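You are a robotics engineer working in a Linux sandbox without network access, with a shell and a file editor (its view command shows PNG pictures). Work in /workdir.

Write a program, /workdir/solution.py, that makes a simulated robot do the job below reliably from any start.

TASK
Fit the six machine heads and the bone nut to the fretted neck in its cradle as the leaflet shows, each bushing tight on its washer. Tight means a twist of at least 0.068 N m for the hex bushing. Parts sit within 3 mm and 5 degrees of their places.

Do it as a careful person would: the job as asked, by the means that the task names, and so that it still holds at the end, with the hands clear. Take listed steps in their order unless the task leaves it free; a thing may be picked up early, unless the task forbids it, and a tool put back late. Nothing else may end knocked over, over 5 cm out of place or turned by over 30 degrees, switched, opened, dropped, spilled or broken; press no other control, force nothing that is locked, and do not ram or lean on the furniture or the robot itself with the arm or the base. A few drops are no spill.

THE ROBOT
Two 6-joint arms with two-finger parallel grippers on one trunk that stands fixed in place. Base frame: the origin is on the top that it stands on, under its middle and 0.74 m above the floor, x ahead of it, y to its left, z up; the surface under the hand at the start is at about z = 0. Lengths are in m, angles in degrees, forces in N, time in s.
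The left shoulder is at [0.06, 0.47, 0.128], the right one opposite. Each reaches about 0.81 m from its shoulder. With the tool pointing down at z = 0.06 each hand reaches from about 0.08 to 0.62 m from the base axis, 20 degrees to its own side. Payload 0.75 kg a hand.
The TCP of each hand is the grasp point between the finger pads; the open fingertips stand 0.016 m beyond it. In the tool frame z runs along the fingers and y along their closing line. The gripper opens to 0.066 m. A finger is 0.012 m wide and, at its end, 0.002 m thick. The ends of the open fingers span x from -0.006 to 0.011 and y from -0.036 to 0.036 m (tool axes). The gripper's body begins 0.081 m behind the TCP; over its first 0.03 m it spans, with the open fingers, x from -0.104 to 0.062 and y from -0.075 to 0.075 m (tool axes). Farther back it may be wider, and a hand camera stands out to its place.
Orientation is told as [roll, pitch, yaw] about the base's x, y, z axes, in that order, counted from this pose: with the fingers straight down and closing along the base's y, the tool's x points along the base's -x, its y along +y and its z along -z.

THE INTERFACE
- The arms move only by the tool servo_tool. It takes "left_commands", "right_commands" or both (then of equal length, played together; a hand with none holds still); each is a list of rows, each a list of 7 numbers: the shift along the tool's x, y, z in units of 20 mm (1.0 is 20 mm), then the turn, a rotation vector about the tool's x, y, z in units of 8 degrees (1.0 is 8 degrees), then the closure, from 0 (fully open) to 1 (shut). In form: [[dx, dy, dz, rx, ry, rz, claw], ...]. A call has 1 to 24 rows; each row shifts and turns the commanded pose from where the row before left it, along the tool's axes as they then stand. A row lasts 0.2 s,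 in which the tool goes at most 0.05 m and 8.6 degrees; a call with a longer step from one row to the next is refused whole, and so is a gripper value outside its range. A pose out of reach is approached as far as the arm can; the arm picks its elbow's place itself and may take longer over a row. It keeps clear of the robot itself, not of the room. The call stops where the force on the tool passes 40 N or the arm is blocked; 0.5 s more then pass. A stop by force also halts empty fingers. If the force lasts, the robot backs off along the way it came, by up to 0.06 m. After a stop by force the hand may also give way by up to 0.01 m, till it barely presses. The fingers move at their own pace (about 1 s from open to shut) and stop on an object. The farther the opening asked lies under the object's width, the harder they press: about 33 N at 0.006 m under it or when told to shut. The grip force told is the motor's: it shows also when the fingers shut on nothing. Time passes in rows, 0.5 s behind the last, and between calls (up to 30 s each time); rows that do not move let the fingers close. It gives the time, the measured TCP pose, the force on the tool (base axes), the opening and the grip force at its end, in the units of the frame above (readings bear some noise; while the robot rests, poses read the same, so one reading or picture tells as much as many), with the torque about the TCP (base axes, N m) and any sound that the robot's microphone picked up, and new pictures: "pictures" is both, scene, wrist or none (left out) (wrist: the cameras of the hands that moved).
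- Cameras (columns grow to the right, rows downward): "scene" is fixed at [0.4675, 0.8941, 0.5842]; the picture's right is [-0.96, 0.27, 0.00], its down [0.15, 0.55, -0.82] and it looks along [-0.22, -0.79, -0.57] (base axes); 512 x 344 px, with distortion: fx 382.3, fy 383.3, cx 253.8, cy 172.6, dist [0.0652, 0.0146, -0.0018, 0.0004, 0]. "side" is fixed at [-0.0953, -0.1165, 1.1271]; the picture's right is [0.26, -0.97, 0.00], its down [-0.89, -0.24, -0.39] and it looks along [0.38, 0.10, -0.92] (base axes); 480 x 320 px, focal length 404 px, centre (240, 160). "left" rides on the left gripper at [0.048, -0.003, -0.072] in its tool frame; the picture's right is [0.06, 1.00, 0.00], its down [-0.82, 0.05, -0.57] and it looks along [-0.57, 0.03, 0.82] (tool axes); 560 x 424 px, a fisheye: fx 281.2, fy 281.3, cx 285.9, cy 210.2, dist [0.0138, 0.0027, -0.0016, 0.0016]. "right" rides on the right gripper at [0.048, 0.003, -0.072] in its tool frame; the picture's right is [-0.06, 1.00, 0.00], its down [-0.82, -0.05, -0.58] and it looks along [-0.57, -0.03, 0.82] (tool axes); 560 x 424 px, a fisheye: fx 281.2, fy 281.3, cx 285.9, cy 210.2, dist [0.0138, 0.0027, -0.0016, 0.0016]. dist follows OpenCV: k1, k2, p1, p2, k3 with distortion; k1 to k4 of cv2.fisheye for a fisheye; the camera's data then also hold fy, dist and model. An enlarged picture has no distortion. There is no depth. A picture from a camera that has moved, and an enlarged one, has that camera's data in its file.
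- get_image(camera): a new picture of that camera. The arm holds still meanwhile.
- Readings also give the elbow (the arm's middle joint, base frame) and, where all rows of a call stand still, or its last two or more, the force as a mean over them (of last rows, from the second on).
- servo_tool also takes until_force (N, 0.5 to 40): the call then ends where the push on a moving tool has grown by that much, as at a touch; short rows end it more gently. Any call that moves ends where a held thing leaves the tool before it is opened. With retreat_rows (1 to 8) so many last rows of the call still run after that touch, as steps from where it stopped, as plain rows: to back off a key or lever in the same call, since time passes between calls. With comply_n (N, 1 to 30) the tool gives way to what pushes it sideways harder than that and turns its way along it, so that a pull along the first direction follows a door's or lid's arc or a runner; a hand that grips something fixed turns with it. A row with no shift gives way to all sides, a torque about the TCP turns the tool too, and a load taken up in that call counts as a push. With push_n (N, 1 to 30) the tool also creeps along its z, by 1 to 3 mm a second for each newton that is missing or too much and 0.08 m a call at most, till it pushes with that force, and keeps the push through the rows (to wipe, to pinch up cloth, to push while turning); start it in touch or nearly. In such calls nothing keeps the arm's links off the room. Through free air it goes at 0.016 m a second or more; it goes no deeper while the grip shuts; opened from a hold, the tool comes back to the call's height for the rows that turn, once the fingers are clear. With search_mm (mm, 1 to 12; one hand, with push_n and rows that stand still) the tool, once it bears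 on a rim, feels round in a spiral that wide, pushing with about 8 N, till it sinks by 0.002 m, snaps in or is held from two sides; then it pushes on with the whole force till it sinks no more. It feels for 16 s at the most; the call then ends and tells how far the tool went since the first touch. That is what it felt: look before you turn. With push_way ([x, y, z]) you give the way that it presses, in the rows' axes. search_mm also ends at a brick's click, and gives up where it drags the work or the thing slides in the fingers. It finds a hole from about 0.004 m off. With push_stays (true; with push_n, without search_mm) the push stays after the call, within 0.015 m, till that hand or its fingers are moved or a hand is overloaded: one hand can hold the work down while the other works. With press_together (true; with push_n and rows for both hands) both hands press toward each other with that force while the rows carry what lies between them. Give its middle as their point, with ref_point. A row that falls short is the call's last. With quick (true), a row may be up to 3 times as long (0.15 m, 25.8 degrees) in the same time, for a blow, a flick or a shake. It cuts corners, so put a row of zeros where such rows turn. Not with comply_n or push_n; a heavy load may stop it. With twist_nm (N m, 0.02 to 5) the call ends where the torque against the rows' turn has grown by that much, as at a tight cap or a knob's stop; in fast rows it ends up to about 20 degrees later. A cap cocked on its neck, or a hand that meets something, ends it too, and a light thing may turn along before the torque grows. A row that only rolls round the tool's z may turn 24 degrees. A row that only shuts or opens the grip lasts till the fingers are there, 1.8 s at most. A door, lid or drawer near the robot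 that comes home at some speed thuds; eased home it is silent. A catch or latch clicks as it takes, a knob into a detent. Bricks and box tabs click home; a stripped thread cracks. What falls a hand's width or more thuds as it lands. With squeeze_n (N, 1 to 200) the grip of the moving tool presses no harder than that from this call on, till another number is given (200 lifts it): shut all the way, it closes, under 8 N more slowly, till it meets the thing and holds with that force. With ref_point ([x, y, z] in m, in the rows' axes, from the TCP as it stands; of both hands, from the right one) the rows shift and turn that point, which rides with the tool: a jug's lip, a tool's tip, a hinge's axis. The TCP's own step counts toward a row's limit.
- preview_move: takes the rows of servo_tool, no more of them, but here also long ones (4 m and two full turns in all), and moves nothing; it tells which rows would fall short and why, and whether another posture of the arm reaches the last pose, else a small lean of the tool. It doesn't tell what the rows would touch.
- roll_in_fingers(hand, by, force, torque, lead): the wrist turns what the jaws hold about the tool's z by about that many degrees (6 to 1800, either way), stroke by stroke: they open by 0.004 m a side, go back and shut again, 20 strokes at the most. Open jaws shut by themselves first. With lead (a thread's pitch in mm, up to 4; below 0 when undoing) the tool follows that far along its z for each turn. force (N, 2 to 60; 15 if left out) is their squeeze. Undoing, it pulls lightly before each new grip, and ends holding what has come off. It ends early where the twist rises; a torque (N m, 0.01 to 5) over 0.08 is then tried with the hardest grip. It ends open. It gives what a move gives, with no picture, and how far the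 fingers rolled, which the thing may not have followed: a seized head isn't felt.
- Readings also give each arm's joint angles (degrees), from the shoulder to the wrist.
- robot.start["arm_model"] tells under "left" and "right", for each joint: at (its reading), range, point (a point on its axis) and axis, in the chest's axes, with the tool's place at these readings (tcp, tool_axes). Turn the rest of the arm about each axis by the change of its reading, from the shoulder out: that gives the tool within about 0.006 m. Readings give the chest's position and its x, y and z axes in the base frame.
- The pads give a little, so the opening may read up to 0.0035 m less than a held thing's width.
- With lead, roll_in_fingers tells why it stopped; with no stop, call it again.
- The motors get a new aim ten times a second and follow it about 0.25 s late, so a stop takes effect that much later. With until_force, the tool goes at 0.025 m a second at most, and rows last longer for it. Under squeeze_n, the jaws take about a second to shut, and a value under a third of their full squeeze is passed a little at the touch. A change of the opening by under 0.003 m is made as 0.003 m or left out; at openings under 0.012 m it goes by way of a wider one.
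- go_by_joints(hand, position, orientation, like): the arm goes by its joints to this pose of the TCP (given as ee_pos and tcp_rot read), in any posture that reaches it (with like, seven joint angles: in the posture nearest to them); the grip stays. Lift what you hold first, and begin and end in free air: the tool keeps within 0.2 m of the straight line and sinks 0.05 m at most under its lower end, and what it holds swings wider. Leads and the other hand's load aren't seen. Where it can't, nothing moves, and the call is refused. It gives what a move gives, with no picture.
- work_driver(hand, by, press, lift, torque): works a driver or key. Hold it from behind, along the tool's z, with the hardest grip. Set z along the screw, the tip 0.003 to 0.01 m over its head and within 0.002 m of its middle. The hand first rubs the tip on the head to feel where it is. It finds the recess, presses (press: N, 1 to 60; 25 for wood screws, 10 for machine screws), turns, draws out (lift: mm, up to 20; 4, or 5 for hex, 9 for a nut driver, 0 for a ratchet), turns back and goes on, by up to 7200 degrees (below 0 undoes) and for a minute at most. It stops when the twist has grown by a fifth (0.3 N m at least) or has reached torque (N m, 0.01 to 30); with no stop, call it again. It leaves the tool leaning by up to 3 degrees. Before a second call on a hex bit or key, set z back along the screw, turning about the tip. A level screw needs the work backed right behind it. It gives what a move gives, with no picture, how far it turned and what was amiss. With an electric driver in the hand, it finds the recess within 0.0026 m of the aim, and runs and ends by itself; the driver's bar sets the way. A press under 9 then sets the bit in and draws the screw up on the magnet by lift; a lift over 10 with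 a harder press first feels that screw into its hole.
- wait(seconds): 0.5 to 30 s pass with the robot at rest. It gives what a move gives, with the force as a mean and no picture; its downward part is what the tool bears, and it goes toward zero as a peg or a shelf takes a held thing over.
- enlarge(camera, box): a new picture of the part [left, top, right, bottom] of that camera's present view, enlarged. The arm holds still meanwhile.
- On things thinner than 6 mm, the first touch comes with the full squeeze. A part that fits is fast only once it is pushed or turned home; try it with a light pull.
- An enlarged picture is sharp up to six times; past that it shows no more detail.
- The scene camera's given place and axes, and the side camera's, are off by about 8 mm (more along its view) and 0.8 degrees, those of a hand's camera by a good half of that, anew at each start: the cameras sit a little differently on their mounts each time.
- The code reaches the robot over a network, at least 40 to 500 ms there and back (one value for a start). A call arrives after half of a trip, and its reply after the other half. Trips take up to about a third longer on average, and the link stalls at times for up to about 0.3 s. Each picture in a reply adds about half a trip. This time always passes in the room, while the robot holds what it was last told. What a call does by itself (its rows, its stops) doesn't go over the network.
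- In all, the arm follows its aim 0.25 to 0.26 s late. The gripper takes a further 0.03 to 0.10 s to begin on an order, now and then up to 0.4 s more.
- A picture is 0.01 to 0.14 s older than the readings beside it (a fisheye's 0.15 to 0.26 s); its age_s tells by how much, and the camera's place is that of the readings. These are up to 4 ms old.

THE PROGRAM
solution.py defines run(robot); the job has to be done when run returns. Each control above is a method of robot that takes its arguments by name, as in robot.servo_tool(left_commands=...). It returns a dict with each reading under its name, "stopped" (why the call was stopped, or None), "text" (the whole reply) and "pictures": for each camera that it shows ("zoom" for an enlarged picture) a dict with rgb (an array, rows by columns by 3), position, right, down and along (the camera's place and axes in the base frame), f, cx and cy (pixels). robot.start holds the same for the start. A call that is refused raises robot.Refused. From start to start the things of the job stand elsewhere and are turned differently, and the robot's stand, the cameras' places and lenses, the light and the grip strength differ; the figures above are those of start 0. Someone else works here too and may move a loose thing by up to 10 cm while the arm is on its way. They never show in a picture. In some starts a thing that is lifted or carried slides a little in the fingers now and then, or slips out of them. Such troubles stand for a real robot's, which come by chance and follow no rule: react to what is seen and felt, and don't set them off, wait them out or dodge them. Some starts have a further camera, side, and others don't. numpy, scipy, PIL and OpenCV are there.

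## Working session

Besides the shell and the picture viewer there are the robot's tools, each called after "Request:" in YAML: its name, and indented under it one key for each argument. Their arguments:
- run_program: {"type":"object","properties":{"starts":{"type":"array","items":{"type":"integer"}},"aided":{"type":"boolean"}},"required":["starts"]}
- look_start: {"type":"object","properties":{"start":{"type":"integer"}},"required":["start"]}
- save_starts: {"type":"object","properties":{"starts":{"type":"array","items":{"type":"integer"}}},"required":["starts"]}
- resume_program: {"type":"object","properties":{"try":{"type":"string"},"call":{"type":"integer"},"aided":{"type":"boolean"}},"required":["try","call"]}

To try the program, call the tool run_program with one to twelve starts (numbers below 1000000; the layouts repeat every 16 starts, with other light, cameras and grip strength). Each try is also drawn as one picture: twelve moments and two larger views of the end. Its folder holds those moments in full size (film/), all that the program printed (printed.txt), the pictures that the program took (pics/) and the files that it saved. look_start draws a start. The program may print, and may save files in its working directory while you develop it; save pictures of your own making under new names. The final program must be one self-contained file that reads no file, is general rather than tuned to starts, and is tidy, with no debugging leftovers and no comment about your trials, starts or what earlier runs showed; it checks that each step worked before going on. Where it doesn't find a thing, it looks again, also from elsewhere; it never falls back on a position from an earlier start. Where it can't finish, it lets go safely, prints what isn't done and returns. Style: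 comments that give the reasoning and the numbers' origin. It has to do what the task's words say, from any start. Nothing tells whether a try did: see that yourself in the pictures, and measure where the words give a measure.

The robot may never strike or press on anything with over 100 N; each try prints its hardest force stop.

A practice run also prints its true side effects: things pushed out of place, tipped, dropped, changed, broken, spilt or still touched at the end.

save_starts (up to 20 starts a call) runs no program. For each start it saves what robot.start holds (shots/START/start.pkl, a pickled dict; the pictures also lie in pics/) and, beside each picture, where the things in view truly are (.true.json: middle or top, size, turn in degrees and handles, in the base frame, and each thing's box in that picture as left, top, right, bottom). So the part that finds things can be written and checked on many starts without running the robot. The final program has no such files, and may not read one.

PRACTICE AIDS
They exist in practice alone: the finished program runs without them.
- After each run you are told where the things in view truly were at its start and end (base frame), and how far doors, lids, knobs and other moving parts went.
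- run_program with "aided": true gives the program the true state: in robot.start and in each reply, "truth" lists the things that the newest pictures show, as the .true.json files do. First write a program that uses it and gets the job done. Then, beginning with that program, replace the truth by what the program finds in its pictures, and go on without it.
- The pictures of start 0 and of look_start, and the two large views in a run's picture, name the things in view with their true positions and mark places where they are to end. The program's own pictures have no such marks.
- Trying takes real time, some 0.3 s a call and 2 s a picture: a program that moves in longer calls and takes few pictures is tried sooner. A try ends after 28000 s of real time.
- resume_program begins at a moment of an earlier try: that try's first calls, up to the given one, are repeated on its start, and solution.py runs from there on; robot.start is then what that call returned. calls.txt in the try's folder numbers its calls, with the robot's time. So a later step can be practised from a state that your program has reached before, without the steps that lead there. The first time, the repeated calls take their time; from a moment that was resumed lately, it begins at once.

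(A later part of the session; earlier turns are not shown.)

```bash
cd /workdir && cat dev/a_base.py dev/c_arm.py dev/z_run.py dev/y_note.py
```

```text
import copy
import functools
import itertools

import cv2
import numpy as np
from scipy.optimize import least_squares
from scipy.spatial import ConvexHull
from scipy.spatial.transform import Rotation

# Lengths are in mm and poses are 4 x 4 matrices throughout; only the calls to the robot use metres.
X, Y, Z = np.eye(3)
DOWN = np.diag([-1.0, 1.0, -1.0])  # the tool's axes at roll = pitch = yaw = 0


class Failed(Exception):
    """A step that cannot be done."""


class Mishap(Exception):
    """An attempt that went wrong; the step can be tried again."""


def unit(v):
    return np.asarray(v, float) / np.linalg.norm(v)


def turn(axis, degrees=None):
    """Rotation matrix about an axis, or from a rotation vector in radians."""
    vector = np.asarray(axis, float) if degrees is None else unit(axis) * np.radians(degrees)
    return cv2.Rodrigues(vector)[0]


def turn_vector(rotation):
    return Rotation.from_matrix(rotation).as_rotvec()


def pose(place=(0, 0, 0), rotation=np.eye(3)):
    result = np.eye(4)
    result[:3, :3], result[:3, 3] = rotation, place
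    return result


def inverse(frame):
    return pose(-frame[:3, :3].T @ frame[:3, 3], frame[:3, :3].T)


def apply(frame, points):
    return np.asarray(points, float) @ frame[:3, :3].T + frame[:3, 3]


def shifted(frame, shift):
    return pose(frame[:3, 3] + shift, frame[:3, :3])


def square_up(rotation):
    u, _, v = np.linalg.svd(rotation)
    return u @ v


def between(a, b, part):
    swing = turn_vector(b[:3, :3] @ a[:3, :3].T)
    return pose(a[:3, 3] + part * (b[:3, 3] - a[:3, 3]), turn(swing * part) @ a[:3, :3])


def gap(a, b):
    """Distance and angle (degrees) between two poses."""
    return np.linalg.norm(a[:3, 3] - b[:3, 3]), np.degrees(np.linalg.norm(turn_vector(a[:3, :3] @ b[:3, :3].T)))


def heading(vector):
    return np.degrees(np.arctan2(vector[1], vector[0]))


def wrap(degrees, period=360.0):
    return (degrees + period / 2) % period - period / 2


def tool_axes(yaw, lean=0.0):
    """Fingers down, the camera looking toward the heading yaw; a positive lean swings the fingertips that way."""
    return turn(Z, yaw) @ turn(Y, -lean) @ DOWN


# ---------------------------------------------------------------- the arms

OPEN = 66.0  # the gripper's widest opening
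ELBOW_LEAD = np.degrees(np.arctan2(60, 300))  # the elbow stands 60 mm ahead of the upper arm's 300 mm line
# The joints' ranges with some degrees to spare. The wrist only bends down, and keeps off its straight, singular pose.
# So does the elbow, whose friction would read as over 40 N there; folded past 152 degrees, it takes the hand into the arm's foot.
LOWEST = np.array([-170.0, -95, 26, -130, 14, -168])
HIGHEST = np.array([170.0, 66, 152, 130, 122, 168])
STALL = 5.5  # friction holds the shoulder back by up to 4 mm more than its slack; beyond this, something is in the way
STILL = np.zeros(6)


class Arm:
    """One arm. Its joints are waist, shoulder, elbow, forearm roll, wrist bend and tool roll, in degrees."""

    def __init__(self, robot, side):
        self.robot, self.side = robot, side
        model = robot.start["arm_model"][side]
        points = 1000 * np.array(model["point"])
        self.shoulder = points[1] + 1000 * np.array(robot.start["chest position"])
        self.upper, self.fore, self.hand = (np.linalg.norm(a - b) for a, b in (
            (points[3], points[1]), (points[5], points[3]), (1000 * np.array(model["tcp"]), points[5])))
        self.offsets = np.zeros(6)  # true joint angles less the read ones
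        self.other = None  # the other arm, which creeps by some mm while this one works
        self.note(robot.start)
        self.lens = View(robot.start["pictures"][side])
        self.eye = inverse(self.read) @ self.lens.told  # the camera in the tool's frame
        self.aim = self.joints.copy()  # where the command is believed to stand
        self.sides = np.zeros(6)  # the way that each joint went last
        self.claw = max(0.0, 1 - self.opening / OPEN)

    def note(self, reply):
        self.reply = reply
        axes = Rotation.from_euler("xyz", reply[self.side + "_tcp_rot"], degrees=True).as_matrix() @ DOWN
        self.read = pose(1000 * np.array(reply[self.side + "_ee_pos"]), axes)
        self.joints = self.angles(self.read)
        self.opening = 1000 * reply[self.side + "_grip_width"]
        self.force = np.array(reply[self.side + "_ft_force"])

    def links(self, joints):
        """The tool's pose, and each joint's axis and a point on it."""
        waist = turn(Z, joints[0])
        elbow = self.shoulder + self.upper * waist @ turn(Y, joints[1] + ELBOW_LEAD)[:, 2]
        forearm = waist @ turn(Y, joints[1] + joints[2])
        wrist = elbow + self.fore * forearm[:, 2]
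        rolled = forearm @ turn(Z, joints[3])
        tool = rolled @ turn(Y, joints[4]) @ turn(Z, joints[5])
        axes = np.array([Z, waist[:, 1], waist[:, 1], forearm[:, 2], rolled[:, 1], tool[:, 2]])
        return pose(wrist + self.hand * tool[:, 2], tool), axes, np.array([self.shoulder] * 2 + [elbow] + [wrist] * 3)

    def forward(self, joints):
        return self.links(joints)[0]

    def rates(self, joints, point):
        """The shift of a point of the hand and the hand's turn (radians) for one degree of each joint."""
        _, axes, points = self.links(joints)
        return np.radians(np.vstack([np.cross(axes, point - points).T, axes.T]))

    def angles(self, tool):
        """The joints for a pose of the tool; beyond its reach the elbow comes out straight, below its range."""
        wrist = tool[:3, 3] - self.hand * tool[:3, 2] - self.shoulder
        waist = heading(wrist)
        bend = np.arccos(np.clip((wrist @ wrist - self.upper ** 2 - self.fore ** 2) / (2 * self.upper * self.fore), -1, 1))
        upper = np.arctan2(np.hypot(*wrist[:2]), wrist[2]) - np.arctan2(self.fore * np.sin(bend), self.upper + self.fore * np.cos(bend))
        rest = (turn(Z, waist) @ turn(Y, np.degrees(upper + bend))).T @ tool[:3, :3]
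        elbow = np.degrees(bend) + ELBOW_LEAD if bend > 0 else 0.0
        return np.array([waist, np.degrees(upper) - ELBOW_LEAD, elbow, heading(rest[:2, 2]),
                         np.degrees(np.arccos(np.clip(rest[2, 2], -1, 1))), heading([-rest[2, 0], rest[2, 1]])])

    def slack(self, joints):
        """How many degrees friction makes each joint trail its command (measured); the shoulder's grows with its load."""
        reach = np.linalg.norm((self.forward(joints)[:3, 3] - self.shoulder)[:2])
        return np.array([0.15, np.interp(reach, (200, 380), (0.5, 0.8)), 0.43, 0.24, 0.29, 0.12])

    @property
    def tool(self):
        return self.forward(self.joints + self.offsets)

    def joints_for(self, tool):
        return self.angles(tool) - self.offsets

    def reaches(self, tool):
        joints = self.joints_for(tool)
        return bool(np.all((joints >= LOWEST) & (joints <= HIGHEST)))

    def drawn_in(self, tool):
        """The pose itself or, where the arm cannot stretch that far, the nearest one toward the shoulder."""
        inward = unit((self.shoulder - tool[:3, 3]) * [1, 1, 0])
        for distance in range(0, 200, 2):
            if np.all((self.joints_for(shifted(tool, inward * distance)) - [LOWEST, HIGHEST])[[0, 1, 1], [2, 1, 4]] * [-1, 1, 1] < 1):
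                return shifted(tool, inward * distance)
        return tool

    def call(self, rows, **options):
        """Plays rows of six numbers with the present claw, and tells why they stopped, if they did."""
        commands = {self.side + "_commands": [[*map(float, row), self.claw] for row in rows]}
        try:
            self.note(self.robot.servo_tool(**commands, **options))
            self.other.note(self.reply)
            stop = self.reply["stopped"]
        except self.robot.Refused as refusal:
            stop = "refused: %s" % refusal
        if stop or "push_n" in options:
            self.aim, self.sides = self.joints.copy(), np.zeros(6)
        return stop

    def send(self, path, rest=0, **options):
        """Leads the command through a list of joint angles, a row each, and then rests for some rows."""
        frames = [self.forward(joints) for joints in [self.aim, *path]]
        steps = [inverse(a) @ b for a, b in zip(frames, frames[1:])]
        rows = [np.r_[step[:3, 3] / 20, np.degrees(turn_vector(step[:3, :3])) / 8] for step in steps] + [STILL] * rest
        for first in range(0, len(rows), 24):
            stop = self.call(rows[first:first + 24], **options)
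            if stop:
                return stop
        self.aim = np.array([self.aim, *path][-1])
        return None

    def follow(self, tools, step=45.0, **options):
        """Moves the joints through poses of the tool in rows of step mm at most, leading each joint by its slack."""
        before, last, path, aim = self.joints, self.joints, [], self.aim
        for goal in (self.joints_for(self.drawn_in(tool)) for tool in tools):
            self.sides = np.where(np.abs(goal - last) > 0.15, np.sign(goal - last), self.sides)
            lead = goal + self.slack(goal) * self.sides
            count = 1
            while True:
                part = np.linspace(aim, lead, count + 1)
                frames = [self.forward(joints) for joints in part]
                excess = max(np.max(np.divide(gap(a, b), (step, 8.3))) for a, b in zip(frames, frames[1:]))
                if excess <= 1:
                    break
                count = max(count + 1, int(count * excess))
            path += list(part[1:])
            last, aim = goal, lead
        stop = self.send(path, **options)
        if not stop:
            # Rows are relative, so errors in the belief would add up; but a joint that ran trails by just its slack.
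            slack = self.slack(self.joints)
            lead = np.clip(self.aim - self.joints, -slack - 0.2, slack + 0.2)  # and no joint by much more
            self.aim = self.joints + np.where(np.abs(self.joints - before) > 2, slack * self.sides, lead)
        return stop

    def steer(self, point, goal, wide):
        """The turns of the first three joints that take a point of the hand to a goal, and the shoulder's mm a degree.

        The waist and the elbow are left alone where the shoulder would swing the point past the goal within wide mm.
        """
        here = apply(self.tool, point)
        rates = self.rates(self.joints + self.offsets, here)[:3, :3]
        lever, change = np.linalg.norm(rates[:, 1]), np.linalg.solve(rates, goal - here)
        change[np.abs(change) * np.linalg.norm(np.cross(rates.T, rates[:, 1] / lever), axis=1) <= wide] = 0
        change[1] = (goal - here - rates @ change) @ rates[:, 1] / lever ** 2
        return change, lever

    def nudge(self, change):
        """Turns the first three joints a little.

        A joint that is left at the edge of its slack slips on by chance, so all but the shoulder end in the middle of it.
        """
        change, slack = np.r_[np.clip(change, -2, 2), 0, 0, 0], 0.8 * self.slack(self.joints)
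        rest = np.array([0, np.sign(change[1]) or self.sides[1], 0, 0, 0, 0])
        sides = np.where(change, np.sign(change), rest)
        lead, self.sides = self.aim + change + slack * (sides - self.sides), rest
        return self.send([lead] if np.all(sides == rest) else [lead, lead, lead + slack * (rest - sides)])

    def settle(self, point, goal, wide, high, over=0.0, tries=8):
        """Brings a point of the hand within wide and high mm of the goal, or of the place over mm before it on the
        shoulder's arc. Each try lands about 0.5 mm off, by chance. It gives up where something bars the way down."""
        lead = 0.0
        for attempt in range(tries):
            ease, height = 1 + 0.08 * attempt, apply(self.tool, point)[2]
            change, lever = self.steer(point, goal, wide * ease)
            change[1] -= over / lever
            change[1] *= abs(change[1]) * lever > high * ease
            if not change.any() or lead > STALL:
                return None
            stop = self.nudge(0.8 * change)
            if stop:
                return stop
            lead = max(0.0, lead + 0.8 * change[1] * lever - height + apply(self.tool, point)[2]) * (change[1] >= 0)

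    def roll(self, degrees, **options):
        """Turns the last joint alone, clockwise as the hand sees it; such a row may turn 24 degrees."""
        count = 1 + int(abs(degrees) / 24)
        self.aim[5] += degrees
        return self.call([[0, 0, 0, 0, 0, degrees / count / 8]] * count, **options)

    def twist(self):
        """The torque in N m with which the hand turns something clockwise."""
        return -np.dot(self.reply[self.side + "_ft_torque"], self.read[:3, 2])

    def ease_down(self):
        """Takes up the slack of a shoulder that went up last; it would creep on upward, and make a push slide sideways."""
        return self.nudge([0, 0.01, 0]) if self.sides[1] < 0 else None

    def push(self, force, drag=(0, 0, 0)):
        """Presses straight down for a moment, and then drags what it presses on by a shift."""
        rows = [STILL] * 4 + [np.r_[np.dot(drag, self.tool[:3, :3]) / 20 / 4, 0, 0, 0]] * 4 * bool(np.any(drag))
        return self.ease_down() or self.call(rows, push_n=force, push_way=(-self.tool[2, :3]).tolist())

    def over(self, tool, point, height):
        """The pose with a point of the hand that much higher and the wrist's joints the same."""
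        joints, goal = self.angles(tool), apply(tool, point) + Z * height
        for _ in range(3):
            here = apply(self.forward(joints), point)
            joints[:3] += np.linalg.solve(self.rates(joints, here)[:3, :3], goal - here)
        return self.forward(joints)

    def set_opening(self, width, squeeze=200):
        self.claw = float(np.clip(1 - width / OPEN, 0, 1))
        self.call([STILL], squeeze_n=squeeze)

    def screens(self):
        """The fingers, as far as they stand in the camera's way."""
        return [solid.moved(self.tool) for solid in finger_solids(self.opening, 85)]

    def look(self, point=None, radius=None):
        """The whole picture of this hand's camera, or an enlarged one of the ball about a point."""
        self.lens.frame = self.tool @ self.eye
        if point is None:
            return View(self.robot.get_image(camera=self.side)["pictures"][self.side], self.lens.frame)
        half = np.clip(radius / np.linalg.norm(point - self.lens.frame[:3, 3]) * self.lens.focal[0], 30, 150)
        middle = np.clip(self.lens.project(point), half, self.lens.size - half)
        box = [int(corner) for corner in np.r_[middle - half, middle + half]]
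        return View(self.robot.enlarge(camera=self.side, box=box)["pictures"]["zoom"], self.lens.frame)

    def viewpoint(self, point, distance, yaw, lean=0.0, off=15.0):
        """The tool's pose in which the camera sees the point from that far, off degrees ahead of the fingers' way."""
        axes = tool_axes(yaw, lean)
        return pose(point - axes @ (distance * turn(Y, -off)[:, 2] + self.eye[:3, 3]), axes)


def run(robot):
    job = Job(robot)
    steps = job.steps()
    for k, (_, step) in enumerate(steps):
        try:
            job.attempt(step)
        except Exception as reason:  # whatever stops the work, the hands still have to let go of it
            print("Not done: %s. Reason: %s." % (", ".join(name for name, _ in steps[k:]), reason))
            break
    else:
        print("The machine heads, washers, bushings and the nut are fitted.")
    try:
        job.attempt(job.leave)
    except Failed as reason:
        print("The hands are not parked: %s." % reason)
        job.let_go()


import pickle, time
np.set_printoptions(precision=2, suppress=True, linewidth=200)
DEV = {"n": 0, "calls": 0, "t": 0.0}


def note(*words, view=None, items=(), screens=()):
    words = " ".join("%.2f" % w if isinstance(w, (float, np.floating)) else str(w) for w in words)
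    tag = ""
    if view is not None:
        DEV["n"] += 1
        tag = " #%d" % DEV["n"]
        im = view.rgb.copy()
        for k, (shape, frame) in enumerate(items):
            for p in Trace(view, shape, frame, screens, 6.0).pixels:
                cv2.circle(im, tuple(np.round(p * 16).astype(int).tolist()), 12, [(255, 0, 0), (0, 80, 255), (255, 0, 255)][k % 3], -1, cv2.LINE_AA, 4)
        cv2.imwrite("n%03d.jpg" % DEV["n"], im[:, :, ::-1])
        with open("views.pkl", "ab") as f:
            pickle.dump((DEV["n"], {**view.__dict__, "rgb": cv2.imencode(".jpg", view.rgb, [1, 97])[1], "blurred": {}, "sloped": {}}, [frame for _, frame in items], [(s.low, s.high) for s in screens]), f)
    with open("log.txt", "a") as f:
        f.write("[%d %.0f] %s%s\n" % (DEV["calls"], DEV["t"], words, tag))


class Counted:
    def __init__(self, robot):
        self.robot = robot

    def __getattr__(self, name):
        thing = getattr(self.robot, name)
        if name in ("start", "Refused"):
            return thing

        def call(**k):
            DEV["calls"] += 1
            reply = thing(**k)
            DEV["t"] = reply.get("t", DEV["t"])
            with open("replies.pkl", "ab") as f:
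                pickle.dump((DEV["calls"], name, k, {a: b for a, b in reply.items() if a not in ("pictures", "text")}, [(a.aim, a.sides) for a in DEV.get("arms", [])]), f)
            if reply.get("truth"):
                DEV["truth"] = reply["truth"]
            if reply.get("stopped"):
                note("STOPPED", name, reply["stopped"])
            for line in reply["text"].split("\n"):
                if "sound" in line.lower() or "hear" in line.lower():
                    note("SOUND", line[:200])
            return reply
        return call


def checkpoint(job, name):
    arms = [{k: v for k, v in arm.__dict__.items() if k not in ("robot", "reply", "lens", "other")} for arm in job.arms]
    for arm, d in zip(job.arms, arms):
        d["lens"] = {**arm.lens.__dict__, "rgb": None, "blurred": {}, "sloped": {}}
    parts = [{**p.__dict__, "kind": p.kind.name, "setbacks": []} for p in job.bench.parts]
    extra = {k: v for k, v in job.__dict__.items() if k not in ("robot", "bench", "left", "right", "arms", "held", "grip", "holder", "stop")}
    pickle.dump((arms, job.bench.frames, parts, extra), open("cp_%s.pkl" % name, "wb"))
    note("CHECKPOINT", name)


def restore(robot, data):
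    arms, frames, parts, extra = pickle.loads(data)
    job = Job.__new__(Job)
    job.robot, job.bench, job.held, job.arms = robot, Bench(), None, []
    job.holder = job.last_seen = job.origin = None; job.sought = True; job.rounds = 0
    job.__dict__.update(extra)
    for d in arms:
        arm = Arm.__new__(Arm)
        arm.__dict__.update(d)
        arm.robot, arm.lens = robot, View.__new__(View)
        arm.lens.__dict__.update(d["lens"])
        job.arms.append(arm)
        before = arm.joints
        arm.note(robot.start)
        if np.abs(before - arm.joints).max() > 1:
            arm.aim, arm.sides, arm.claw = arm.joints.copy(), np.zeros(6), max(0.0, 1 - arm.opening / OPEN)
    job.left, job.right = job.arms
    job.left.other, job.right.other = job.right, job.left
    job.bench.frames = frames
    kinds = {k.name: k for k in (HEAD, BUSHING, NUT, WASHER)}
    for d in parts:
        part = Part(None, None)
        part.__dict__.update({**d, "kind": kinds[d["kind"]]})
        job.bench.parts.append(part)
    return job


def dev_run(job, first=0, skip=()):
    DEV["arms"] = job.arms
    for k, (name, step) in enumerate(job.steps()):
        if k < first or k in skip:
            continue
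        try:
            job.attempt(step)
        except Failed as reason:
            note("FAILED", name, reason)
            print("FAILED", name, reason)
            break
        checkpoint(job, str(k))
    else:
        print("done")
    job.attempt(job.leave)
```

```bash
cd /workdir && cat dev/f_find.py dev/g_bench.py
```

```text
# ---------------------------------------------------------------- finding things on the table

CELL = 2.0
CORNER = np.array([-120.0, -680.0])
GRID = np.stack(np.meshgrid(np.arange(CORNER[0], 880, CELL), np.arange(CORNER[1], 720, CELL)), axis=-1)

# Hues are brightness, warmth and greenness in log colours, counted from the bare table; these are as the cameras show them.
HUE_MIX = np.array([[1 / 3, 1, -0.5], [1 / 3, 0, 1], [1 / 3, -1, -0.5]], np.float32)
BARE, MAPLE, ROSEWOOD, WALNUT = (0, 0, 0), (0.33, 0.3, 0.04), (-0.55, 0.44, -0.1), (-0.3, 0.53, -0.03)
GREEN, STEEL = (-0.25, -0.19, 0.26), (0.3, 0.1, 0)

# The large things as seen from above: outlines and their hues, painted in this order.
PAINTS = {
    "nest": [(oblong(62, 100, 0, 0), BARE), (oblong(52, 93, 0, 0, (0, -7)), MAPLE), (oblong(39, 66, 0, 0), GREEN)],
    "neck": [(oblong(48, 125, 0, 0, (0, -30)), BARE), (ends_of(HEADSTOCK, 0), MAPLE), (oblong(21, 33, 0, 0, (0, -122)), ROSEWOOD)],
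    "strip": [(oblong(50, 117, 0, 0), BARE), (oblong(38, 105, 0, 0), WALNUT)] + [(circle(7, 0, peg), STEEL) for peg in PEGS],
}


def on_table(places, height):
    return np.concatenate([places, np.full(places.shape[:-1] + (1,), float(height))], axis=-1)


def hues(view):
    """A whole picture's hues, and where it shows something other than the black robot."""
    tones = view.tones(0.7) @ HUE_MIX
    pixels = view.project(on_table(GRID[280:600:4, 90:400:4], 0).reshape(-1, 3))  # x 60 to 680, y -120 to 520
    seen = sample(tones, pixels[view.holds(pixels)][None])[0]
    seen = seen[seen[:, 0] > np.percentile(seen[:, 0], 90) - 0.9]
    apart = (seen[:, None] - seen[None, ::20]) * [0.4, 1, 1]
    alike = np.linalg.norm(apart, axis=2) < 0.1
    tones = tones - np.median(seen[alike[:, np.argmax(alike.sum(0))]], axis=0)  # the commonest tone is the table's
    black = (tones[..., 0] < -0.45) & (tones[..., 1] < 0.25) & (tones[..., 2] < 0.08)
    black = cv2.morphologyEx(black.astype(np.uint8), cv2.MORPH_OPEN, np.ones((7, 7)))
    return tones, cv2.dilate(black, np.ones((9, 9))) == 0


class Overview:
    """The table from above in cells of 4 mm, each from the nearest picture that shows it."""

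    def __init__(self, views):
        self.points = on_table(GRID[::2, ::2], 10)
        self.hues = np.zeros(self.points.shape, np.float32)
        nearest = np.full(self.points.shape[:2], 600.0)
        for view in views:
            tones, clear = hues(view)
            pixels, distance = view.project(self.points), np.linalg.norm(self.points - view.frame[:3, 3], axis=2)
            better = view.holds(pixels, 3) & (sample(clear.astype(np.float32), pixels) > 0.99) & (distance < nearest)
            self.hues[better], nearest[better] = sample(tones, pixels)[better], distance[better]
        self.power = np.sum(self.hues ** 2, axis=2) + np.float32(0.1) * (nearest == 600)  # unseen is not the same as bare

    def match(self, paint, yaws):
        """The correlation of a painted pattern where it fits best, and its pose there."""
        half = int(np.linalg.norm(paint[0][0], axis=1).max() / (2 * CELL)) + 1
        best = (-1.0, None)
        for yaw in yaws:
            pattern = np.zeros((2 * half + 1, 2 * half + 1, 4), np.float32)
            for outline, hue in paint:
                corners = ((outline @ turn(Z, yaw).T)[:, :2] / (2 * CELL) + half) * 16
                cv2.fillPoly(pattern, [corners.astype(np.int32)], (*hue, 1), shift=4)
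            alike = sum(cv2.filter2D(self.hues[..., k], -1, pattern[..., k]) for k in range(3))
            own = np.sum(pattern[..., :3] ** 2)
            score = alike / np.sqrt(own * np.maximum(cv2.filter2D(self.power, -1, pattern[..., 3]), 0.3 * own))
            cell = np.unravel_index(np.argmax(score), score.shape)
            if score[cell] > best[0]:
                best = score[cell], pose(self.points[cell] * [1, 1, 0], turn(Z, yaw))
        return best

    def paper_corner(self, relief):
        """The near left corner of the wide white area that is none of the known things; the wall lies farther back."""
        white = (self.hues[..., 0] > 0.17) & (self.hues[..., 1] < 0.25) & (relief.under(self.points) == 0)
        wide = cv2.morphologyEx(white.astype(np.uint8), cv2.MORPH_OPEN, np.ones((5, 9))) > 0
        wide &= self.points[..., 0] > self.points[relief.under(self.points) > 0][:, 0].mean()
        points = self.points[wide]
        return (1.0, pose(points[np.argmax(points @ [-5, 1, 0])] * [1, 1, 0])) if len(points) else (0.0, pose())


MARK_HEIGHT = 6.0  # a resting part shows its colour about this far over what it rests on


def spots(view, ground, near=None):
    """The small white, brass and steel spots: their colours and places, the largest first.

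    A spot needs bare table about it, unless it lies within 120 mm of the place near which something has fallen.
    """
    tones, clear = hues(view)
    bare = (np.abs(tones - [-0.05, 0, 0]) < [0.25, 0.1, 0.07]).all(2).astype(np.float32)
    excess = tones - (cv2.medianBlur(np.clip(128 + 100 * tones, 0, 255).astype(np.uint8), 41) - 128.0) / 100
    white = ((excess[..., 0] > 0.11) | (excess[..., 1] < -0.15) & (tones[..., 0] > 0.2)) & (tones[..., 1] < 0.27)
    brass = (excess[..., 1] > 0.3) & (tones[..., 2] > 0.08)
    steel = cv2.morphologyEx((excess[..., 0] > 0.07).astype(np.uint8), cv2.MORPH_CLOSE, np.ones((9, 9))) > 0  # fills a thin ring
    found = []
    for colour, marked, least, most in (("white", white, 60, 900), ("brass", brass, 35, 900), ("steel", steel, 90, 400)):
        marked = cv2.morphologyEx((marked & clear).astype(np.uint8), cv2.MORPH_OPEN, np.ones((3, 3)))
        _, _, stats, middles = cv2.connectedComponentsWithStats(marked)
        for count, pixel in zip(stats[1:, cv2.CC_STAT_AREA], middles[1:]):
            line = np.array([view.on_level(pixel, height + MARK_HEIGHT) for height in range(70, -1, -1)])
            point = line[np.argmax(line[:, 2] - MARK_HEIGHT < ground.under(line) + 0.5)]
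            distance = np.linalg.norm(point - view.frame[:3, 3])
            area = count * (distance / view.focal[0]) ** 2
            if least < area < most and distance < 480 and view.holds(pixel, 12):
                ring = view.project(circle(16 if colour == "white" else 11, point[2], point))[None]
                likely = sample(bare, ring).mean() > 0.55 or near is not None and np.linalg.norm((point - near)[:2]) < 120
                if likely and sample(clear.astype(np.float32), ring).min() > 0.5:
                    found.append((area, colour, point))
    return [spot[1:] for spot in sorted(found, key=lambda spot: -spot[0])]


class Grip:
    """A way to take a part: hold is the tool's pose in the part's frame, with the spot bite mm up the middle of the pads."""

    def __init__(self, spot, closing, approach, bite, width, cost):
        axes = np.array([np.cross(closing, approach), closing, approach]).T
        self.hold = pose(spot - axes @ [PAD, 0, TIP - bite], axes)
        self.spot, self.bite, self.gape, self.cost = np.array(spot, float), bite, width + 8, cost


def rests_on(faces, balance, margin):
    """The poses of a convex body on those faces that lie under its centre of mass with a margin, the lowest first."""
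    rests = {}
    for *normal, offset in faces:
        height = -(np.dot(normal, balance) + offset)
        level = Rotation.align_vectors([-Z], [normal])[0].as_matrix()
        foot = circle(margin * height, 0.001 - height, sides=8) @ level + balance
        if (foot @ faces[:, :3].T + faces[:, 3]).max() < 0:
            rests.setdefault((round(height, 1), round(normal[2], 1)), pose([0, 0, -offset], level))  # like faces count once
    return [rests[key] for key in sorted(rests)]


class Kind:
    """A kind of small part. Its marks are the points that show as spots of its colour."""

    def __init__(self, name, count, shape, colour, marks, balance, grips):
        self.name, self.count, self.shape, self.colour, self.marks = name, count, shape, colour, marks
        self.fitting, self.grips = grips, list(grips)  # it is only fitted in the grips given here; more are added to move it
        self.radius = np.linalg.norm(shape.corners() - marks[0], axis=1).max()
        hull = ConvexHull(np.vstack([shape.corners()] + [ring for s in shape.solids for ring in (s.low, s.high)]))
        self.hull = hull.points[hull.vertices]
        # It is only put down in a firm rest, but may be found in any; the centre of mass is only estimated.
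        self.rests, self.any_rests = rests_on(hull.equations, balance, 0.13), rests_on(hull.equations, balance, 0.03)


def around(step):
    return [turn(Z, angle)[:, 0] for angle in range(0, 360, step)]


def low_grips(rest, spot, closing, width, cost):
    """Leaning grips on a part in one of its rests, each raised till the fingertips' lower corner clears the table by 1.3 mm."""
    for lean in (0, 20, 30, 37, 42, 47, 52, -20, -30, -37, -42, -47, -52):
        point = apply(rest, spot)
        point[2] = max(point[2], 1.3 + 5 * abs(np.sin(np.radians(lean))) + 3 * np.cos(np.radians(lean)))
        yield Grip(apply(inverse(rest), point), closing @ rest[:3, :3], turn(closing, lean) @ -Z @ rest[:3, :3], 3, width, cost + abs(lean) / 60)


def post_grips(*leans):
    """A head is taken by its post, which leaves the housing free for the pocket; it tips easily, so the fingers come wide open."""
    return [Grip((0, 0, 27), closing, turn(closing, lean) @ -Z, 8, 18, abs(lean) / 30 + 0.5 * max(0, -closing[1]))
            for closing in around(15) for lean in leans]


HEAD = Kind("machine head", 6, head_shape(), "white", [(30, -4, 7), (0, 0, 10)], (6, -0.8, 7.8), post_grips(0, -15, 15, -30))
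HEAD.grips += post_grips(30, -42, 42, -52, 52, -70, 70, -90, 90)  # these reach farther, but hide the housing from the camera
# One that has fallen over is turned up in a leaning grip from the post's end.
HEAD.grips += [grip for rest in HEAD.any_rests[1:] for side in (-1, 1)
               for grip in low_grips(rest, (0, 0, 20), side * unit(np.cross(Z, rest[:3, 2])), 18, 2) if grip.hold[2, 2] < -0.1]
# A bushing is taken by its hex, as deep as the table lets the fingertips go.
BUSHING = Kind("bushing", 6, bushing_shape(), "brass", [(0, 0, -1)], (0, 0, -0.4), [
    Grip((0, 0, 2.25), closing, turn(closing, lean) @ -Z, bite, 11, (3 - bite) / 2 + (lean < 0))
    for closing in around(30) for lean in (0, 20, 35, 42, 50, 70, 85, 100, 115, 135, 180, -20, -35, -42, -50, -70, -85, -100, -115, -135)
    for bite in (3, 2, 1)])
# Where it lies too far out for that, it is first brought closer in a grip from end to end or askew.
BUSHING.grips += [grip for closing in around(10) for along in [abs(closing @ BUSHING.rests[0][:3, 2])] if along > 0.15
                  for grip in low_grips(BUSHING.rests[0], (0, 0, 0.5 - 2 * along), closing, 13.5, 2.5 + 4 * along * (1 - along))]
# One that stands on its hex is laid down by its thread.
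BUSHING.grips += [Grip((0, 0, -6.3), closing, turn(closing, lean) @ Z, 3, 11, 3) for closing in around(30) for lean in (-54, -46, 46, 54)]
# The nut is taken by its faces, above the 4 mm that sink into the slot; one that has fallen over is turned up by its ends.
NUT = Kind("nut", 1, nut_shape(), "white", [(0, 0, 7)], (0, 0, 4.9), [
    Grip((0, 0, 8.5), side * Y, turn(Y, lean) @ -Z, 2.3 - abs(lean) / 12, 5, abs(lean) / 20) for side in (-1, 1) for lean in range(-30, 31, 10)])
NUT.grips += [grip for rest in NUT.rests for angle, width in ((0, 42), (90, 10), (180, 42), (270, 10))
              for grip in low_grips(rest, (0, 0, 5), turn(Z, angle) @ rest[:3, 0], width, 2)]
# A washer is taken by its rim. Off its peg there is no room under it, so the fingertips stop over it and feel their way down.
WASHER = Kind("washer", 6, washer_shape(), "steel", [(0, 0, 1)], (0, 0, 0.7), [
    Grip((0, 0, 0.5), closing, turn(closing, lean) @ -Z, bite, 15, 6 if bite < 0 else abs(lean) / 15)
    for closing in around(15) for lean, bite in ((0, 2.5), (-12, 2.5), (12, 2.5), (-24, 2.5), (24, 2.5), (0, -2), (180, -2))])
# One that lies upside down on a peg is taken aslant to be turned over; at 49 degrees the gripper's motor nears the table.
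ASLANT = [Grip((0, 0, 1), closing, turn(closing, lean) @ Z, 2.5, 15, (49 - lean) / 5) for closing in around(15) for lean in (48, 45, 42)]
UPSIDE_DOWN = pose(Z * 1.5, turn(X, 180))
RESTING = (4, 4, 2, 1.5, 1.5, 8)  # how far the guess of a resting part's pose may be off


def identify(view, kind, mark, point, screens):
    """The best fit of a part that rests on a level surface with a mark at a point, or on the line of sight to that."""
    pixel, guesses = view.project(point), []
    for rest in kind.any_rests:
        tries = []
        for yaw in np.arange(0, 360, 8):
            frame = pose(Z * (point[2] - MARK_HEIGHT), turn(Z, yaw)) @ rest
            level = apply(frame, mark)[2]
            frame = shifted(frame, view.on_level(pixel, level) - apply(frame, mark))
            trace = Trace(view, kind.shape, frame, screens)
            if len(trace.points) > 15:
                shift, score = trace.best_shift(3.5 * trace.scale, 5)
                tries.append((score * len(trace.points) ** 0.3, shifted(frame, view.on_level(pixel + shift, level) - view.on_level(pixel, level))))
        guesses += [frame for _, frame in sorted(tries, key=lambda one: -one[0])[:3]]
    fits = [fit([view], kind.shape, frame, RESTING, [screens], reach=2) for frame in guesses]
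    return max(fits, key=lambda found: found.support, default=Fit(pose()))


# ---------------------------------------------------------------- what stands where

class Part:
    def __init__(self, kind, frame):
        self.kind, self.frame, self.fitted = kind, frame, False
        self.setbacks = []  # the arms and grips with which it went badly

    def solids(self):
        return [solid.moved(self.frame) for solid in self.kind.shape.bodies()]

    def grounded(self):
        """Its pose, where what is seen within 4 mm of the table is taken to lie on it."""
        lowest = apply(self.frame, self.kind.hull)[:, 2].min()
        return shifted(self.frame, -Z * lowest * (lowest < 4))


def cradle_solids():
    """Board, nest, middle rest and heel block, from the middle of the nest's top."""
    return [box(52, (-573, 87), (-27, -13)), box(39, (-66, 66), (-13, 0)), box(42, (-256, -228), (-13, 18)),
            box(46, (-542, -513), (-13, 18))]


def neck_solids():
    rows = [(neck_half_width(y), y) for y in (HEEL, -84)]
    return [Solid(ends_of(HEADSTOCK[2:], 0), ends_of(HEADSTOCK[2:], HEADSTOCK_TOP)), box(35, (-84, -60), (0, HEADSTOCK_TOP)),
            Solid(ends_of(rows, 0), ends_of(rows, FRETBOARD_TOP))]


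# The neck is taken by its sides, where it balances.
NECK = Kind("neck", 1, Shape(neck_solids()) + neck_shape(), None, [(0, 0, 0)], (0, -260, 14), [
    Grip((0, y, 23), side * X, -Z, 11, 46.5, abs(y + 268) / 15) for y in (-268, -280, -250) for side in (-1, 1)])


def strip_solids():
    return strip_shape().solids + [Solid(circle(4, 0, peg, 8), circle(4, 22.5, peg, 8)) for peg in PEGS + PINS]


def leaflet_solids():
    """The easel: its sheet leans back to a ridge, and its prop comes down 190 mm behind the sheet's foot."""
    return [Solid(*([[-4, y, 0], [145, y, 270], [192, y, 0]] for y in (-426, 2)))]


def column(radius, height, at):
    return Solid(circle(radius, 0, at, 12), circle(radius, height, at, 12))


# The robot's camera mast, and the two arms' feet with their turrets, of which it keeps 25 mm clear.
ROBOT_SOLIDS = [column(68, 900, (0, 0))] + [column(radius, height, (60, y)) for y in (-470, 470) for radius, height in ((105, 22), (88, 215))]


class Relief:
    """The height of the highest thing over each cell. A pose that is free here can be reached straight from above."""

    def __init__(self, solids, margin=2.0):
        self.heights = np.zeros(GRID.shape[:2])
        for solid in solids:
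            corners = (np.vstack([solid.low, solid.high])[:, :2] - CORNER) / CELL
            low, high = np.maximum(corners.min(0) - 3, 0).astype(int), np.maximum(corners.max(0) + 4, 0).astype(int)
            patch = np.s_[low[1]:high[1], low[0]:high[0]]
            sideways, up = solid.normals[:, :2], solid.normals[:, 2]
            room = solid.limits + margin * np.linalg.norm(sideways, axis=1) - GRID[patch] @ sideways.T
            level = room / np.where(np.abs(up) < 1e-6, 1e-6, up)
            top = np.minimum(level[..., up > -1e-6].min(-1), max(solid.low[:, 2].max(), solid.high[:, 2].max()))
            inside = top > level[..., up <= -1e-6].max(-1, initial=-1)
            self.heights[patch] = np.maximum(self.heights[patch], np.where(inside, top, 0))

    def under(self, points):
        cells = np.clip(np.rint((points[..., :2] - CORNER) / CELL).astype(int), 0, np.array(GRID.shape[1::-1]) - 1)
        return self.heights[cells[..., 1], cells[..., 0]]

    def room(self, points):
        return np.min(points[..., 2] - self.under(points))


class Bench:
    """The poses of the large things, and the small parts that have been found."""

    SHAPES = {"nest": nest_shape(), "neck": neck_shape() + fretboard_shape(-102, -330), "strip": strip_shape(),
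              "leaflet": leaflet_shape(), "wall": Shape().draw([[0, 0, 0], [0, 330, 0]])}
    SOLIDS = {"nest": cradle_solids(), "neck": neck_solids(), "strip": strip_solids(), "leaflet": leaflet_solids(),
              "wall": [box(150, (-900, 900), (0, 900)).moved(pose([147, 0, 0]))]}

    def __init__(self):
        self.frames, self.parts = {}, []

    def solids(self, without=()):
        large = [solid.moved(frame) for name, frame in self.frames.items() if name not in without for solid in self.SOLIDS[name]]
        return large + [solid for part in self.parts if part not in without for solid in part.solids()]

    def screens(self, point, radius, without=()):
        """What may hide the ball about a point; it is shrunk a little, since things touch."""
        return [solid.shrunk(0.8) for solid in self.solids(without) if solid.clearance(point) < radius + 40]

    def loose(self, kind):
        return [part for part in self.parts if part.kind is kind and not part.fitted]

    def lacks(self, kind):
        return kind.count - sum(part.kind is kind for part in self.parts)

    def find_large(self, views, screens, names):
        """Finds large things by their colours and then by their edges, and tells whether all were found."""
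        overview, found = Overview(views), 0
        for name in names:
            if name == "leaflet":
                score, frame = overview.paper_corner(Relief(self.solids(), margin=6))
            else:
                score, frame = overview.match(PAINTS[name], range(-20, 21, 4) if name == "nest" else range(0, 360, 4))
            # The leaflet's print blurs its corner and has lines like its left edge, so the outermost good fit is taken.
            shifts = [Y * y for y in range(-24, 130, 12)] if name == "leaflet" else [Z * NEST_TOP * (name == "nest")]
            fits = [fit(views, self.SHAPES[name], shifted(frame, shift), (8, 8, 1, 0.3, 0.3, 4), screens, reach=10) for shift in shifts]
            edges = max(fits, key=lambda one: one.share + one.frame[1, 3] / 1500)
            note("large", name, score, edges.share, edges.frame[:3, 3], heading(edges.frame[:3, 0]), sorted({(round(f.frame[1, 3]), round(float(f.share), 2)) for f in fits}))
            if score > 0.35 and edges.share > 0.75:
                self.frames[name], found = edges.frame, found + 1
        return found == len(names)

    def find_wall(self, views, screens):
        """The wall stands behind the easel's prop; where its foot doesn't show, it is taken to touch the prop."""
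        nearest = apply(self.frames["leaflet"], [[192, 0, 0], [192, -424, 0]])[:, 0].max()
        fits = [fit(views, self.SHAPES["wall"], pose([nearest + x, 150, 0]), (15, 0.1, 0.1, 0.1, 0.1, 1.5), screens, reach=8)
                for x in range(0, 80, 12)]
        self.frames["wall"] = next((f.frame for f in fits if f.share > 0.5), pose([nearest, 0, 0]))

    def find_parts(self, arm, view, kinds, near):
        """Takes a close look at each spot of the picture that no known thing explains."""
        eye = view.frame[:3, 3]
        for colour, point in spots(view, Relief(self.solids([*self.parts, "leaflet", "wall"]), margin=0), near):
            wanted = [kind for kind in kinds if kind.colour == colour and self.lacks(kind)]
            if not wanted or any(solid.hides(point[None], eye, grow=3)[0] for solid in self.solids()):
                continue
            close = arm.look(point, max(kind.radius for kind in wanted) + 10)
            screens = arm.screens() + self.screens(point, 20)
            for kind, mark in [(kind, mark) for kind in wanted for mark in kind.marks]:
                found = identify(close, kind, mark, point, screens)
                note("spot", colour, point, kind.name, found.share, found.count, found.frame[:3, 3], found.frame[2, 2], view=close, items=[(kind.shape, found.frame)])
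                twice = any(np.linalg.norm(part.frame[:2, 3] - found.frame[:2, 3]) < 9 for part in self.parts)
                if found.share > (0.85 if kind in (BUSHING, NUT) else 0.76) and not twice:  # a plain shape fits other things more easily
                    self.parts.insert(0, Part(kind, found.frame))  # a part that has fallen may lie in the others' way, so it goes first
                    break
```

```bash
cd /workdir && grep -n "CHECKPOINT" runs/037_start130/log.txt | tail -9; awk '/CHECKPOINT 16/,/CHECKPOINT 17/' runs/037_start130/log.txt | cut -c1-220; echo; awk '/CHECKPOINT 17/,/CHECKPOINT 18/' runs/037_start97/log.txt | cut -c1-220
```

```text
288:[473 624] CHECKPOINT 12
305:[498 658] CHECKPOINT 13
337:[583 799] CHECKPOINT 14
372:[679 951] CHECKPOINT 15
413:[814 1160] CHECKPOINT 16
447:[922 1329] CHECKPOINT 17
491:[1047 1541] CHECKPOINT 18
528:[1135 1695] CHECKPOINT 19
549:[1173 1746] CHECKPOINT 20
[814 1160] CHECKPOINT 16
[814 1160] plan bushing [434.93 168.84   5.45] cost 0.51 direct left grip 613
[816 1167] see 0.96 232 moved [-0.95  1.29  0.17] [ 0.1  -0.4  -0.26] #181
[822 1175] descend [ 0.5 -3.   7. ] [0.2 1.6 5.3] [1.2 0.9 2.6] -> [ 0.2  -1.09  0.43] 0.47
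[823 1176] gripped 10.50 32.90
[825 1177] see 0.94 200 moved [-0.2   0.23 -0.36] [0.75 0.77 0.75] #182
[825 1177] in hand True [-0.79 -0.17  0.08] [ 1.25 -0.56  0.59]
[828 1185] see 0.94 128 moved [-0.52  0.63 -0.25] [0.2  0.4  0.21] #183
[829 1185] see 0.95 199 moved [-0.04  0.01  0.05] [-0.07 -0.1  -0.21] #184
[829 1185] in hand True [-0.76 -0.15  0.03] [ 1.45 -0.67  0.49]
[833 1189] descend [ 0.1 -1.6  6.9] [ 0.2 -1.1  6.7] -> [-0.33 -0.14  2.32] 0.24
[837 1194] sink 10.45 [-0.  -0.1 10.3  0.5] [-0.5  0.5  7.5  0.7] [-0.6  0.8  2.7  0. ] [-0.2 -0.  -0.8  0. ]
[838 1194] see 0.95 200 moved [-0.03  0.01  0.  ] [0.1  0.28 0.05] #185
[838 1194] in hand True [-0.74 -0.14  0.03] [ 1.4  -0.38  0.51]
[838 1194] sunk 11.25 [-0.31  0.02 -0.8 ] 0.24
[843 1205] see 0.87 250 moved [-0.31  0.01 -0.02] [-0.34 -0.22  0.01] #186
[844 1205] ON POST bushing 0.89 [-0.45  0.99 22.81] [-0.32  0.78 15.91] #187
[844 1205] GAUGE [-0.   -0.   21.28]
[849 1214] descend [-1.4 -0.9  8.9] [2.2 1.2 6.6] [0.4 0.6 5.9] -> [ 0.17  1.01 -0.12] 0.26
[851 1219] stroke 299.17 9.00 0.08 [-2.4  1.2  2.3] [ 0.05  1.22 -0.62] [-0.17  0.14 -1.08]
[857 1231] stroke 299.50 9.00 0.01 [-4.4  5.3  0. ] [-0.81 -0.03  0.08] [ 0.47 -0.66 -0.54]
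[862 1241] stroke 300.16 9.00 0.01 [-1.9  2.5 -0.4] [ 0.38  0.1  -0.6 ] [ 0.66 -0.54 -0.91]
[869 1255] stroke 299.59 9.00 0.06 [-1.5 -0.6  3.7] [-0.15  0.67 -1.19] [ 0.1   0.11 -1.21]
[876 1269] stroke 299.74 9.00 0.04 [-2.7  3.4  0.4] [-0.54 -0.37 -0.34] [ 0.34 -0.32 -0.26]
[880 1280] stroke 299.87 9.00 0.05 [ 1.  -2.7  2.9] [ 0.13  0.37 -0.01] [-0.11  0.35 -0.04]
[889 1293] STOPPED servo_tool stopped in row 5 (left hand): the torque grew by the amount asked; the commanded pose is now the measured one
[889 1293] stroke 81.59 9.00 -0.02 [ 2.8 -4.8  0.5] [ 0.45  0.77 -0.11] [ 0.37  0.42 -0.09]
[903 1305]   twists [ 0.04  0.04  0.04  0.04  0.07  0.04  0.06  0.07  0.04 -0.    0.02  0.07  0.05  0.02] 9.00
[910 1316] STOPPED servo_tool stopped in row 11 (left hand): the torque grew by the amount asked; the commanded pose is now the measured one
[910 1316] stroke 218.25 9.00 -0.07 [ 2.4 -3.8  1. ] [ 0.57 -0.51  3.49] [ 0.8  -0.02  3.3 ]
[917 1323]   twists [0.04 0.05 0.09 0.11 0.11 0.17 0.16] 9.00
[921 1329] see 0.83 273 moved [-0.08  0.62  5.23] [ 0.17 -0.57  0.1 ] #188
[922 1329] ON POST bushing 0.94 [ 0.1   0.37 17.58] [ 0.67  0.22 17.19] #189
[922 1329] GAUGE [-0.03 -0.02 15.27]
[922 1329] CHECKPOINT 17

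[936 1323] CHECKPOINT 17
[936 1323] plan bushing [312.97 426.89   4.76] cost 4.34 via left grip 621
[938 1345] see 0.95 213 moved [-2.01  2.94  0.4 ] [ 0.37 -0.86 -0.87] #192
[943 1352] descend [2.9 0.7 7.7] [0.3 0.8 5.4] [-0.3  0.6  2.9] -> [0.61 0.29 0.02] 0.41
[944 1353] gripped 10.30 33.10
[946 1355] see 0.92 302 moved [ 0.04 -0.12 -0.  ] [ 0.05  0.   -0.04] #193
[946 1355] in hand True [-0.03 -0.15 -0.69] [-0.19  0.27  0.2 ]
[952 1365] descend [-0.1 -1.9  7. ] [-1.   0.6  3.8] [-1.   0.8  3.7] -> [ 0.4  -0.61  0.5 ] 0.31
[954 1368] plan bushing [350.65 278.04   4.94] cost 1.50 direct left grip 613
[956 1371] see 0.91 256 moved [-0.2   1.42 -0.05] [-7.23  4.07  0.49] #194
[961 1377] descend [-2.5 -1.2  5.3] [-0.3  0.4  3.9] [1.1 0.2 3.1] -> [0.01 0.41 0.27] 0.48
[962 1378] gripped 10.30 32.70
[964 1379] see 0.94 215 moved [-0.2  -0.15 -0.1 ] [ 0.23 -0.13  0.13] #195
[964 1379] in hand True [-0.24 -0.27  0.6 ] [ 0.15 -0.01 -0.31]
[967 1386] see 0.88 155 moved [-0.73  0.4  -0.31] [ 0.28 -1.09  0.39] #196
[968 1386] see 0.89 219 moved [0.06 0.04 0.2 ] [-0.27  0.17 -0.07] #197
[968 1386] in hand True [-0.15 -0.24  0.4 ] [ 0.15 -0.33 -0.39]
[974 1394] descend [ 0.8 -0.2  6.1] [ 0.6 -0.2  5.8] -> [ 0.12 -0.27  2.18] 0.62
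[979 1399] sink 10.45 [-0.  -0.4 12.   2.3] [0.2 0.3 8.2 1.6] [-0.3  0.6  5.   1.4] [0.1 0.3 2.  1.3] [-0.2  0.4  0.1  1.9]
[980 1399] see 0.91 218 moved [ 0.01  0.   -0.05] [ 0.19 -0.26 -0.01] #198
[980 1399] in hand True [-0.15 -0.24  0.45] [ 0.12 -0.01 -0.44]
[980 1399] sunk 10.35 [-0.14  0.45  0.06] 0.54
[984 1406] see 0.86 124 moved [ 0.21  0.8  -0.95] [-0.93 -0.05 -0.49] #199
[985 1406] ON POST bushing 0.92 [-1.08  0.01 23.23] [ 0.77  0.44 14.96] #200
[985 1406] GAUGE [ 0.03  0.02 21.28]
[991 1415] descend [-1.7 -0.2  4.8] [1.6 2.8 1.9] [ 1.2 -0.9  3.7] -> [0.37 0.43 0.27] 0.22
[993 1420] stroke 304.08 9.20 -0.01 [-1.2  1.8  1.7] [0.46 0.53 0.17] [ 0.05  0.24 -0.39]
[999 1431] stroke 299.25 9.20 0.03 [ 0.9 -3.3  3.2] [ 0.01  0.14 -0.37] [ 0.83 -0.27 -0.94]
[1004 1441] stroke 300.88 9.20 0.06 [-1.3 -0.5 -0.1] [ 0.17  0.28 -0.51] [ 0.45 -0.27 -0.91]
[1008 1452] stroke 299.04 9.20 0.05 [ 1.5 -2.3  1.2] [-0.11  0.31 -0.27] [ 0.87 -0.27 -0.38]
[1012 1463] stroke 299.99 9.20 0.03 [ 0.1 -0.8 -0.4] [-0.08  0.3   0.26] [ 0.55  0.36 -0.04]
[1016 1473] stroke 299.72 9.20 0.05 [-0.4 -0.5  0.1] [-0.21  0.01  0.2 ] [ 0.35 -0.01  0.01]
[1020 1483] stroke 299.91 9.20 -0.02 [-1.   2.3  0.4] [-0.44  0.02  0.21] [ 1.12 -0.39 -0.32]
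[1024 1490] STOPPED servo_tool stopped in row 5 (left hand): the torque grew by the amount asked; the commanded pose is now the measured one
[1024 1490] stroke 72.79 9.90 0.03 [-1.   0.8  0.1] [-0.33  0.45 -0.08] [-1.35  1.06 -0.01]
[1027 1493]   twists [0.25 0.3  0.22] 9.90
[1031 1498] see 0.90 136 moved [ 0.22  1.04 -0.69] [-0.93  0.02 -0.47] #201
[1032 1498] ON POST bushing 0.90 [-1.03  0.15 17.41] [1.28 0.13 3.83] #202
[1032 1498] GAUGE [ 0.1   0.07 15.18]
[1032 1498] CHECKPOINT 18
```

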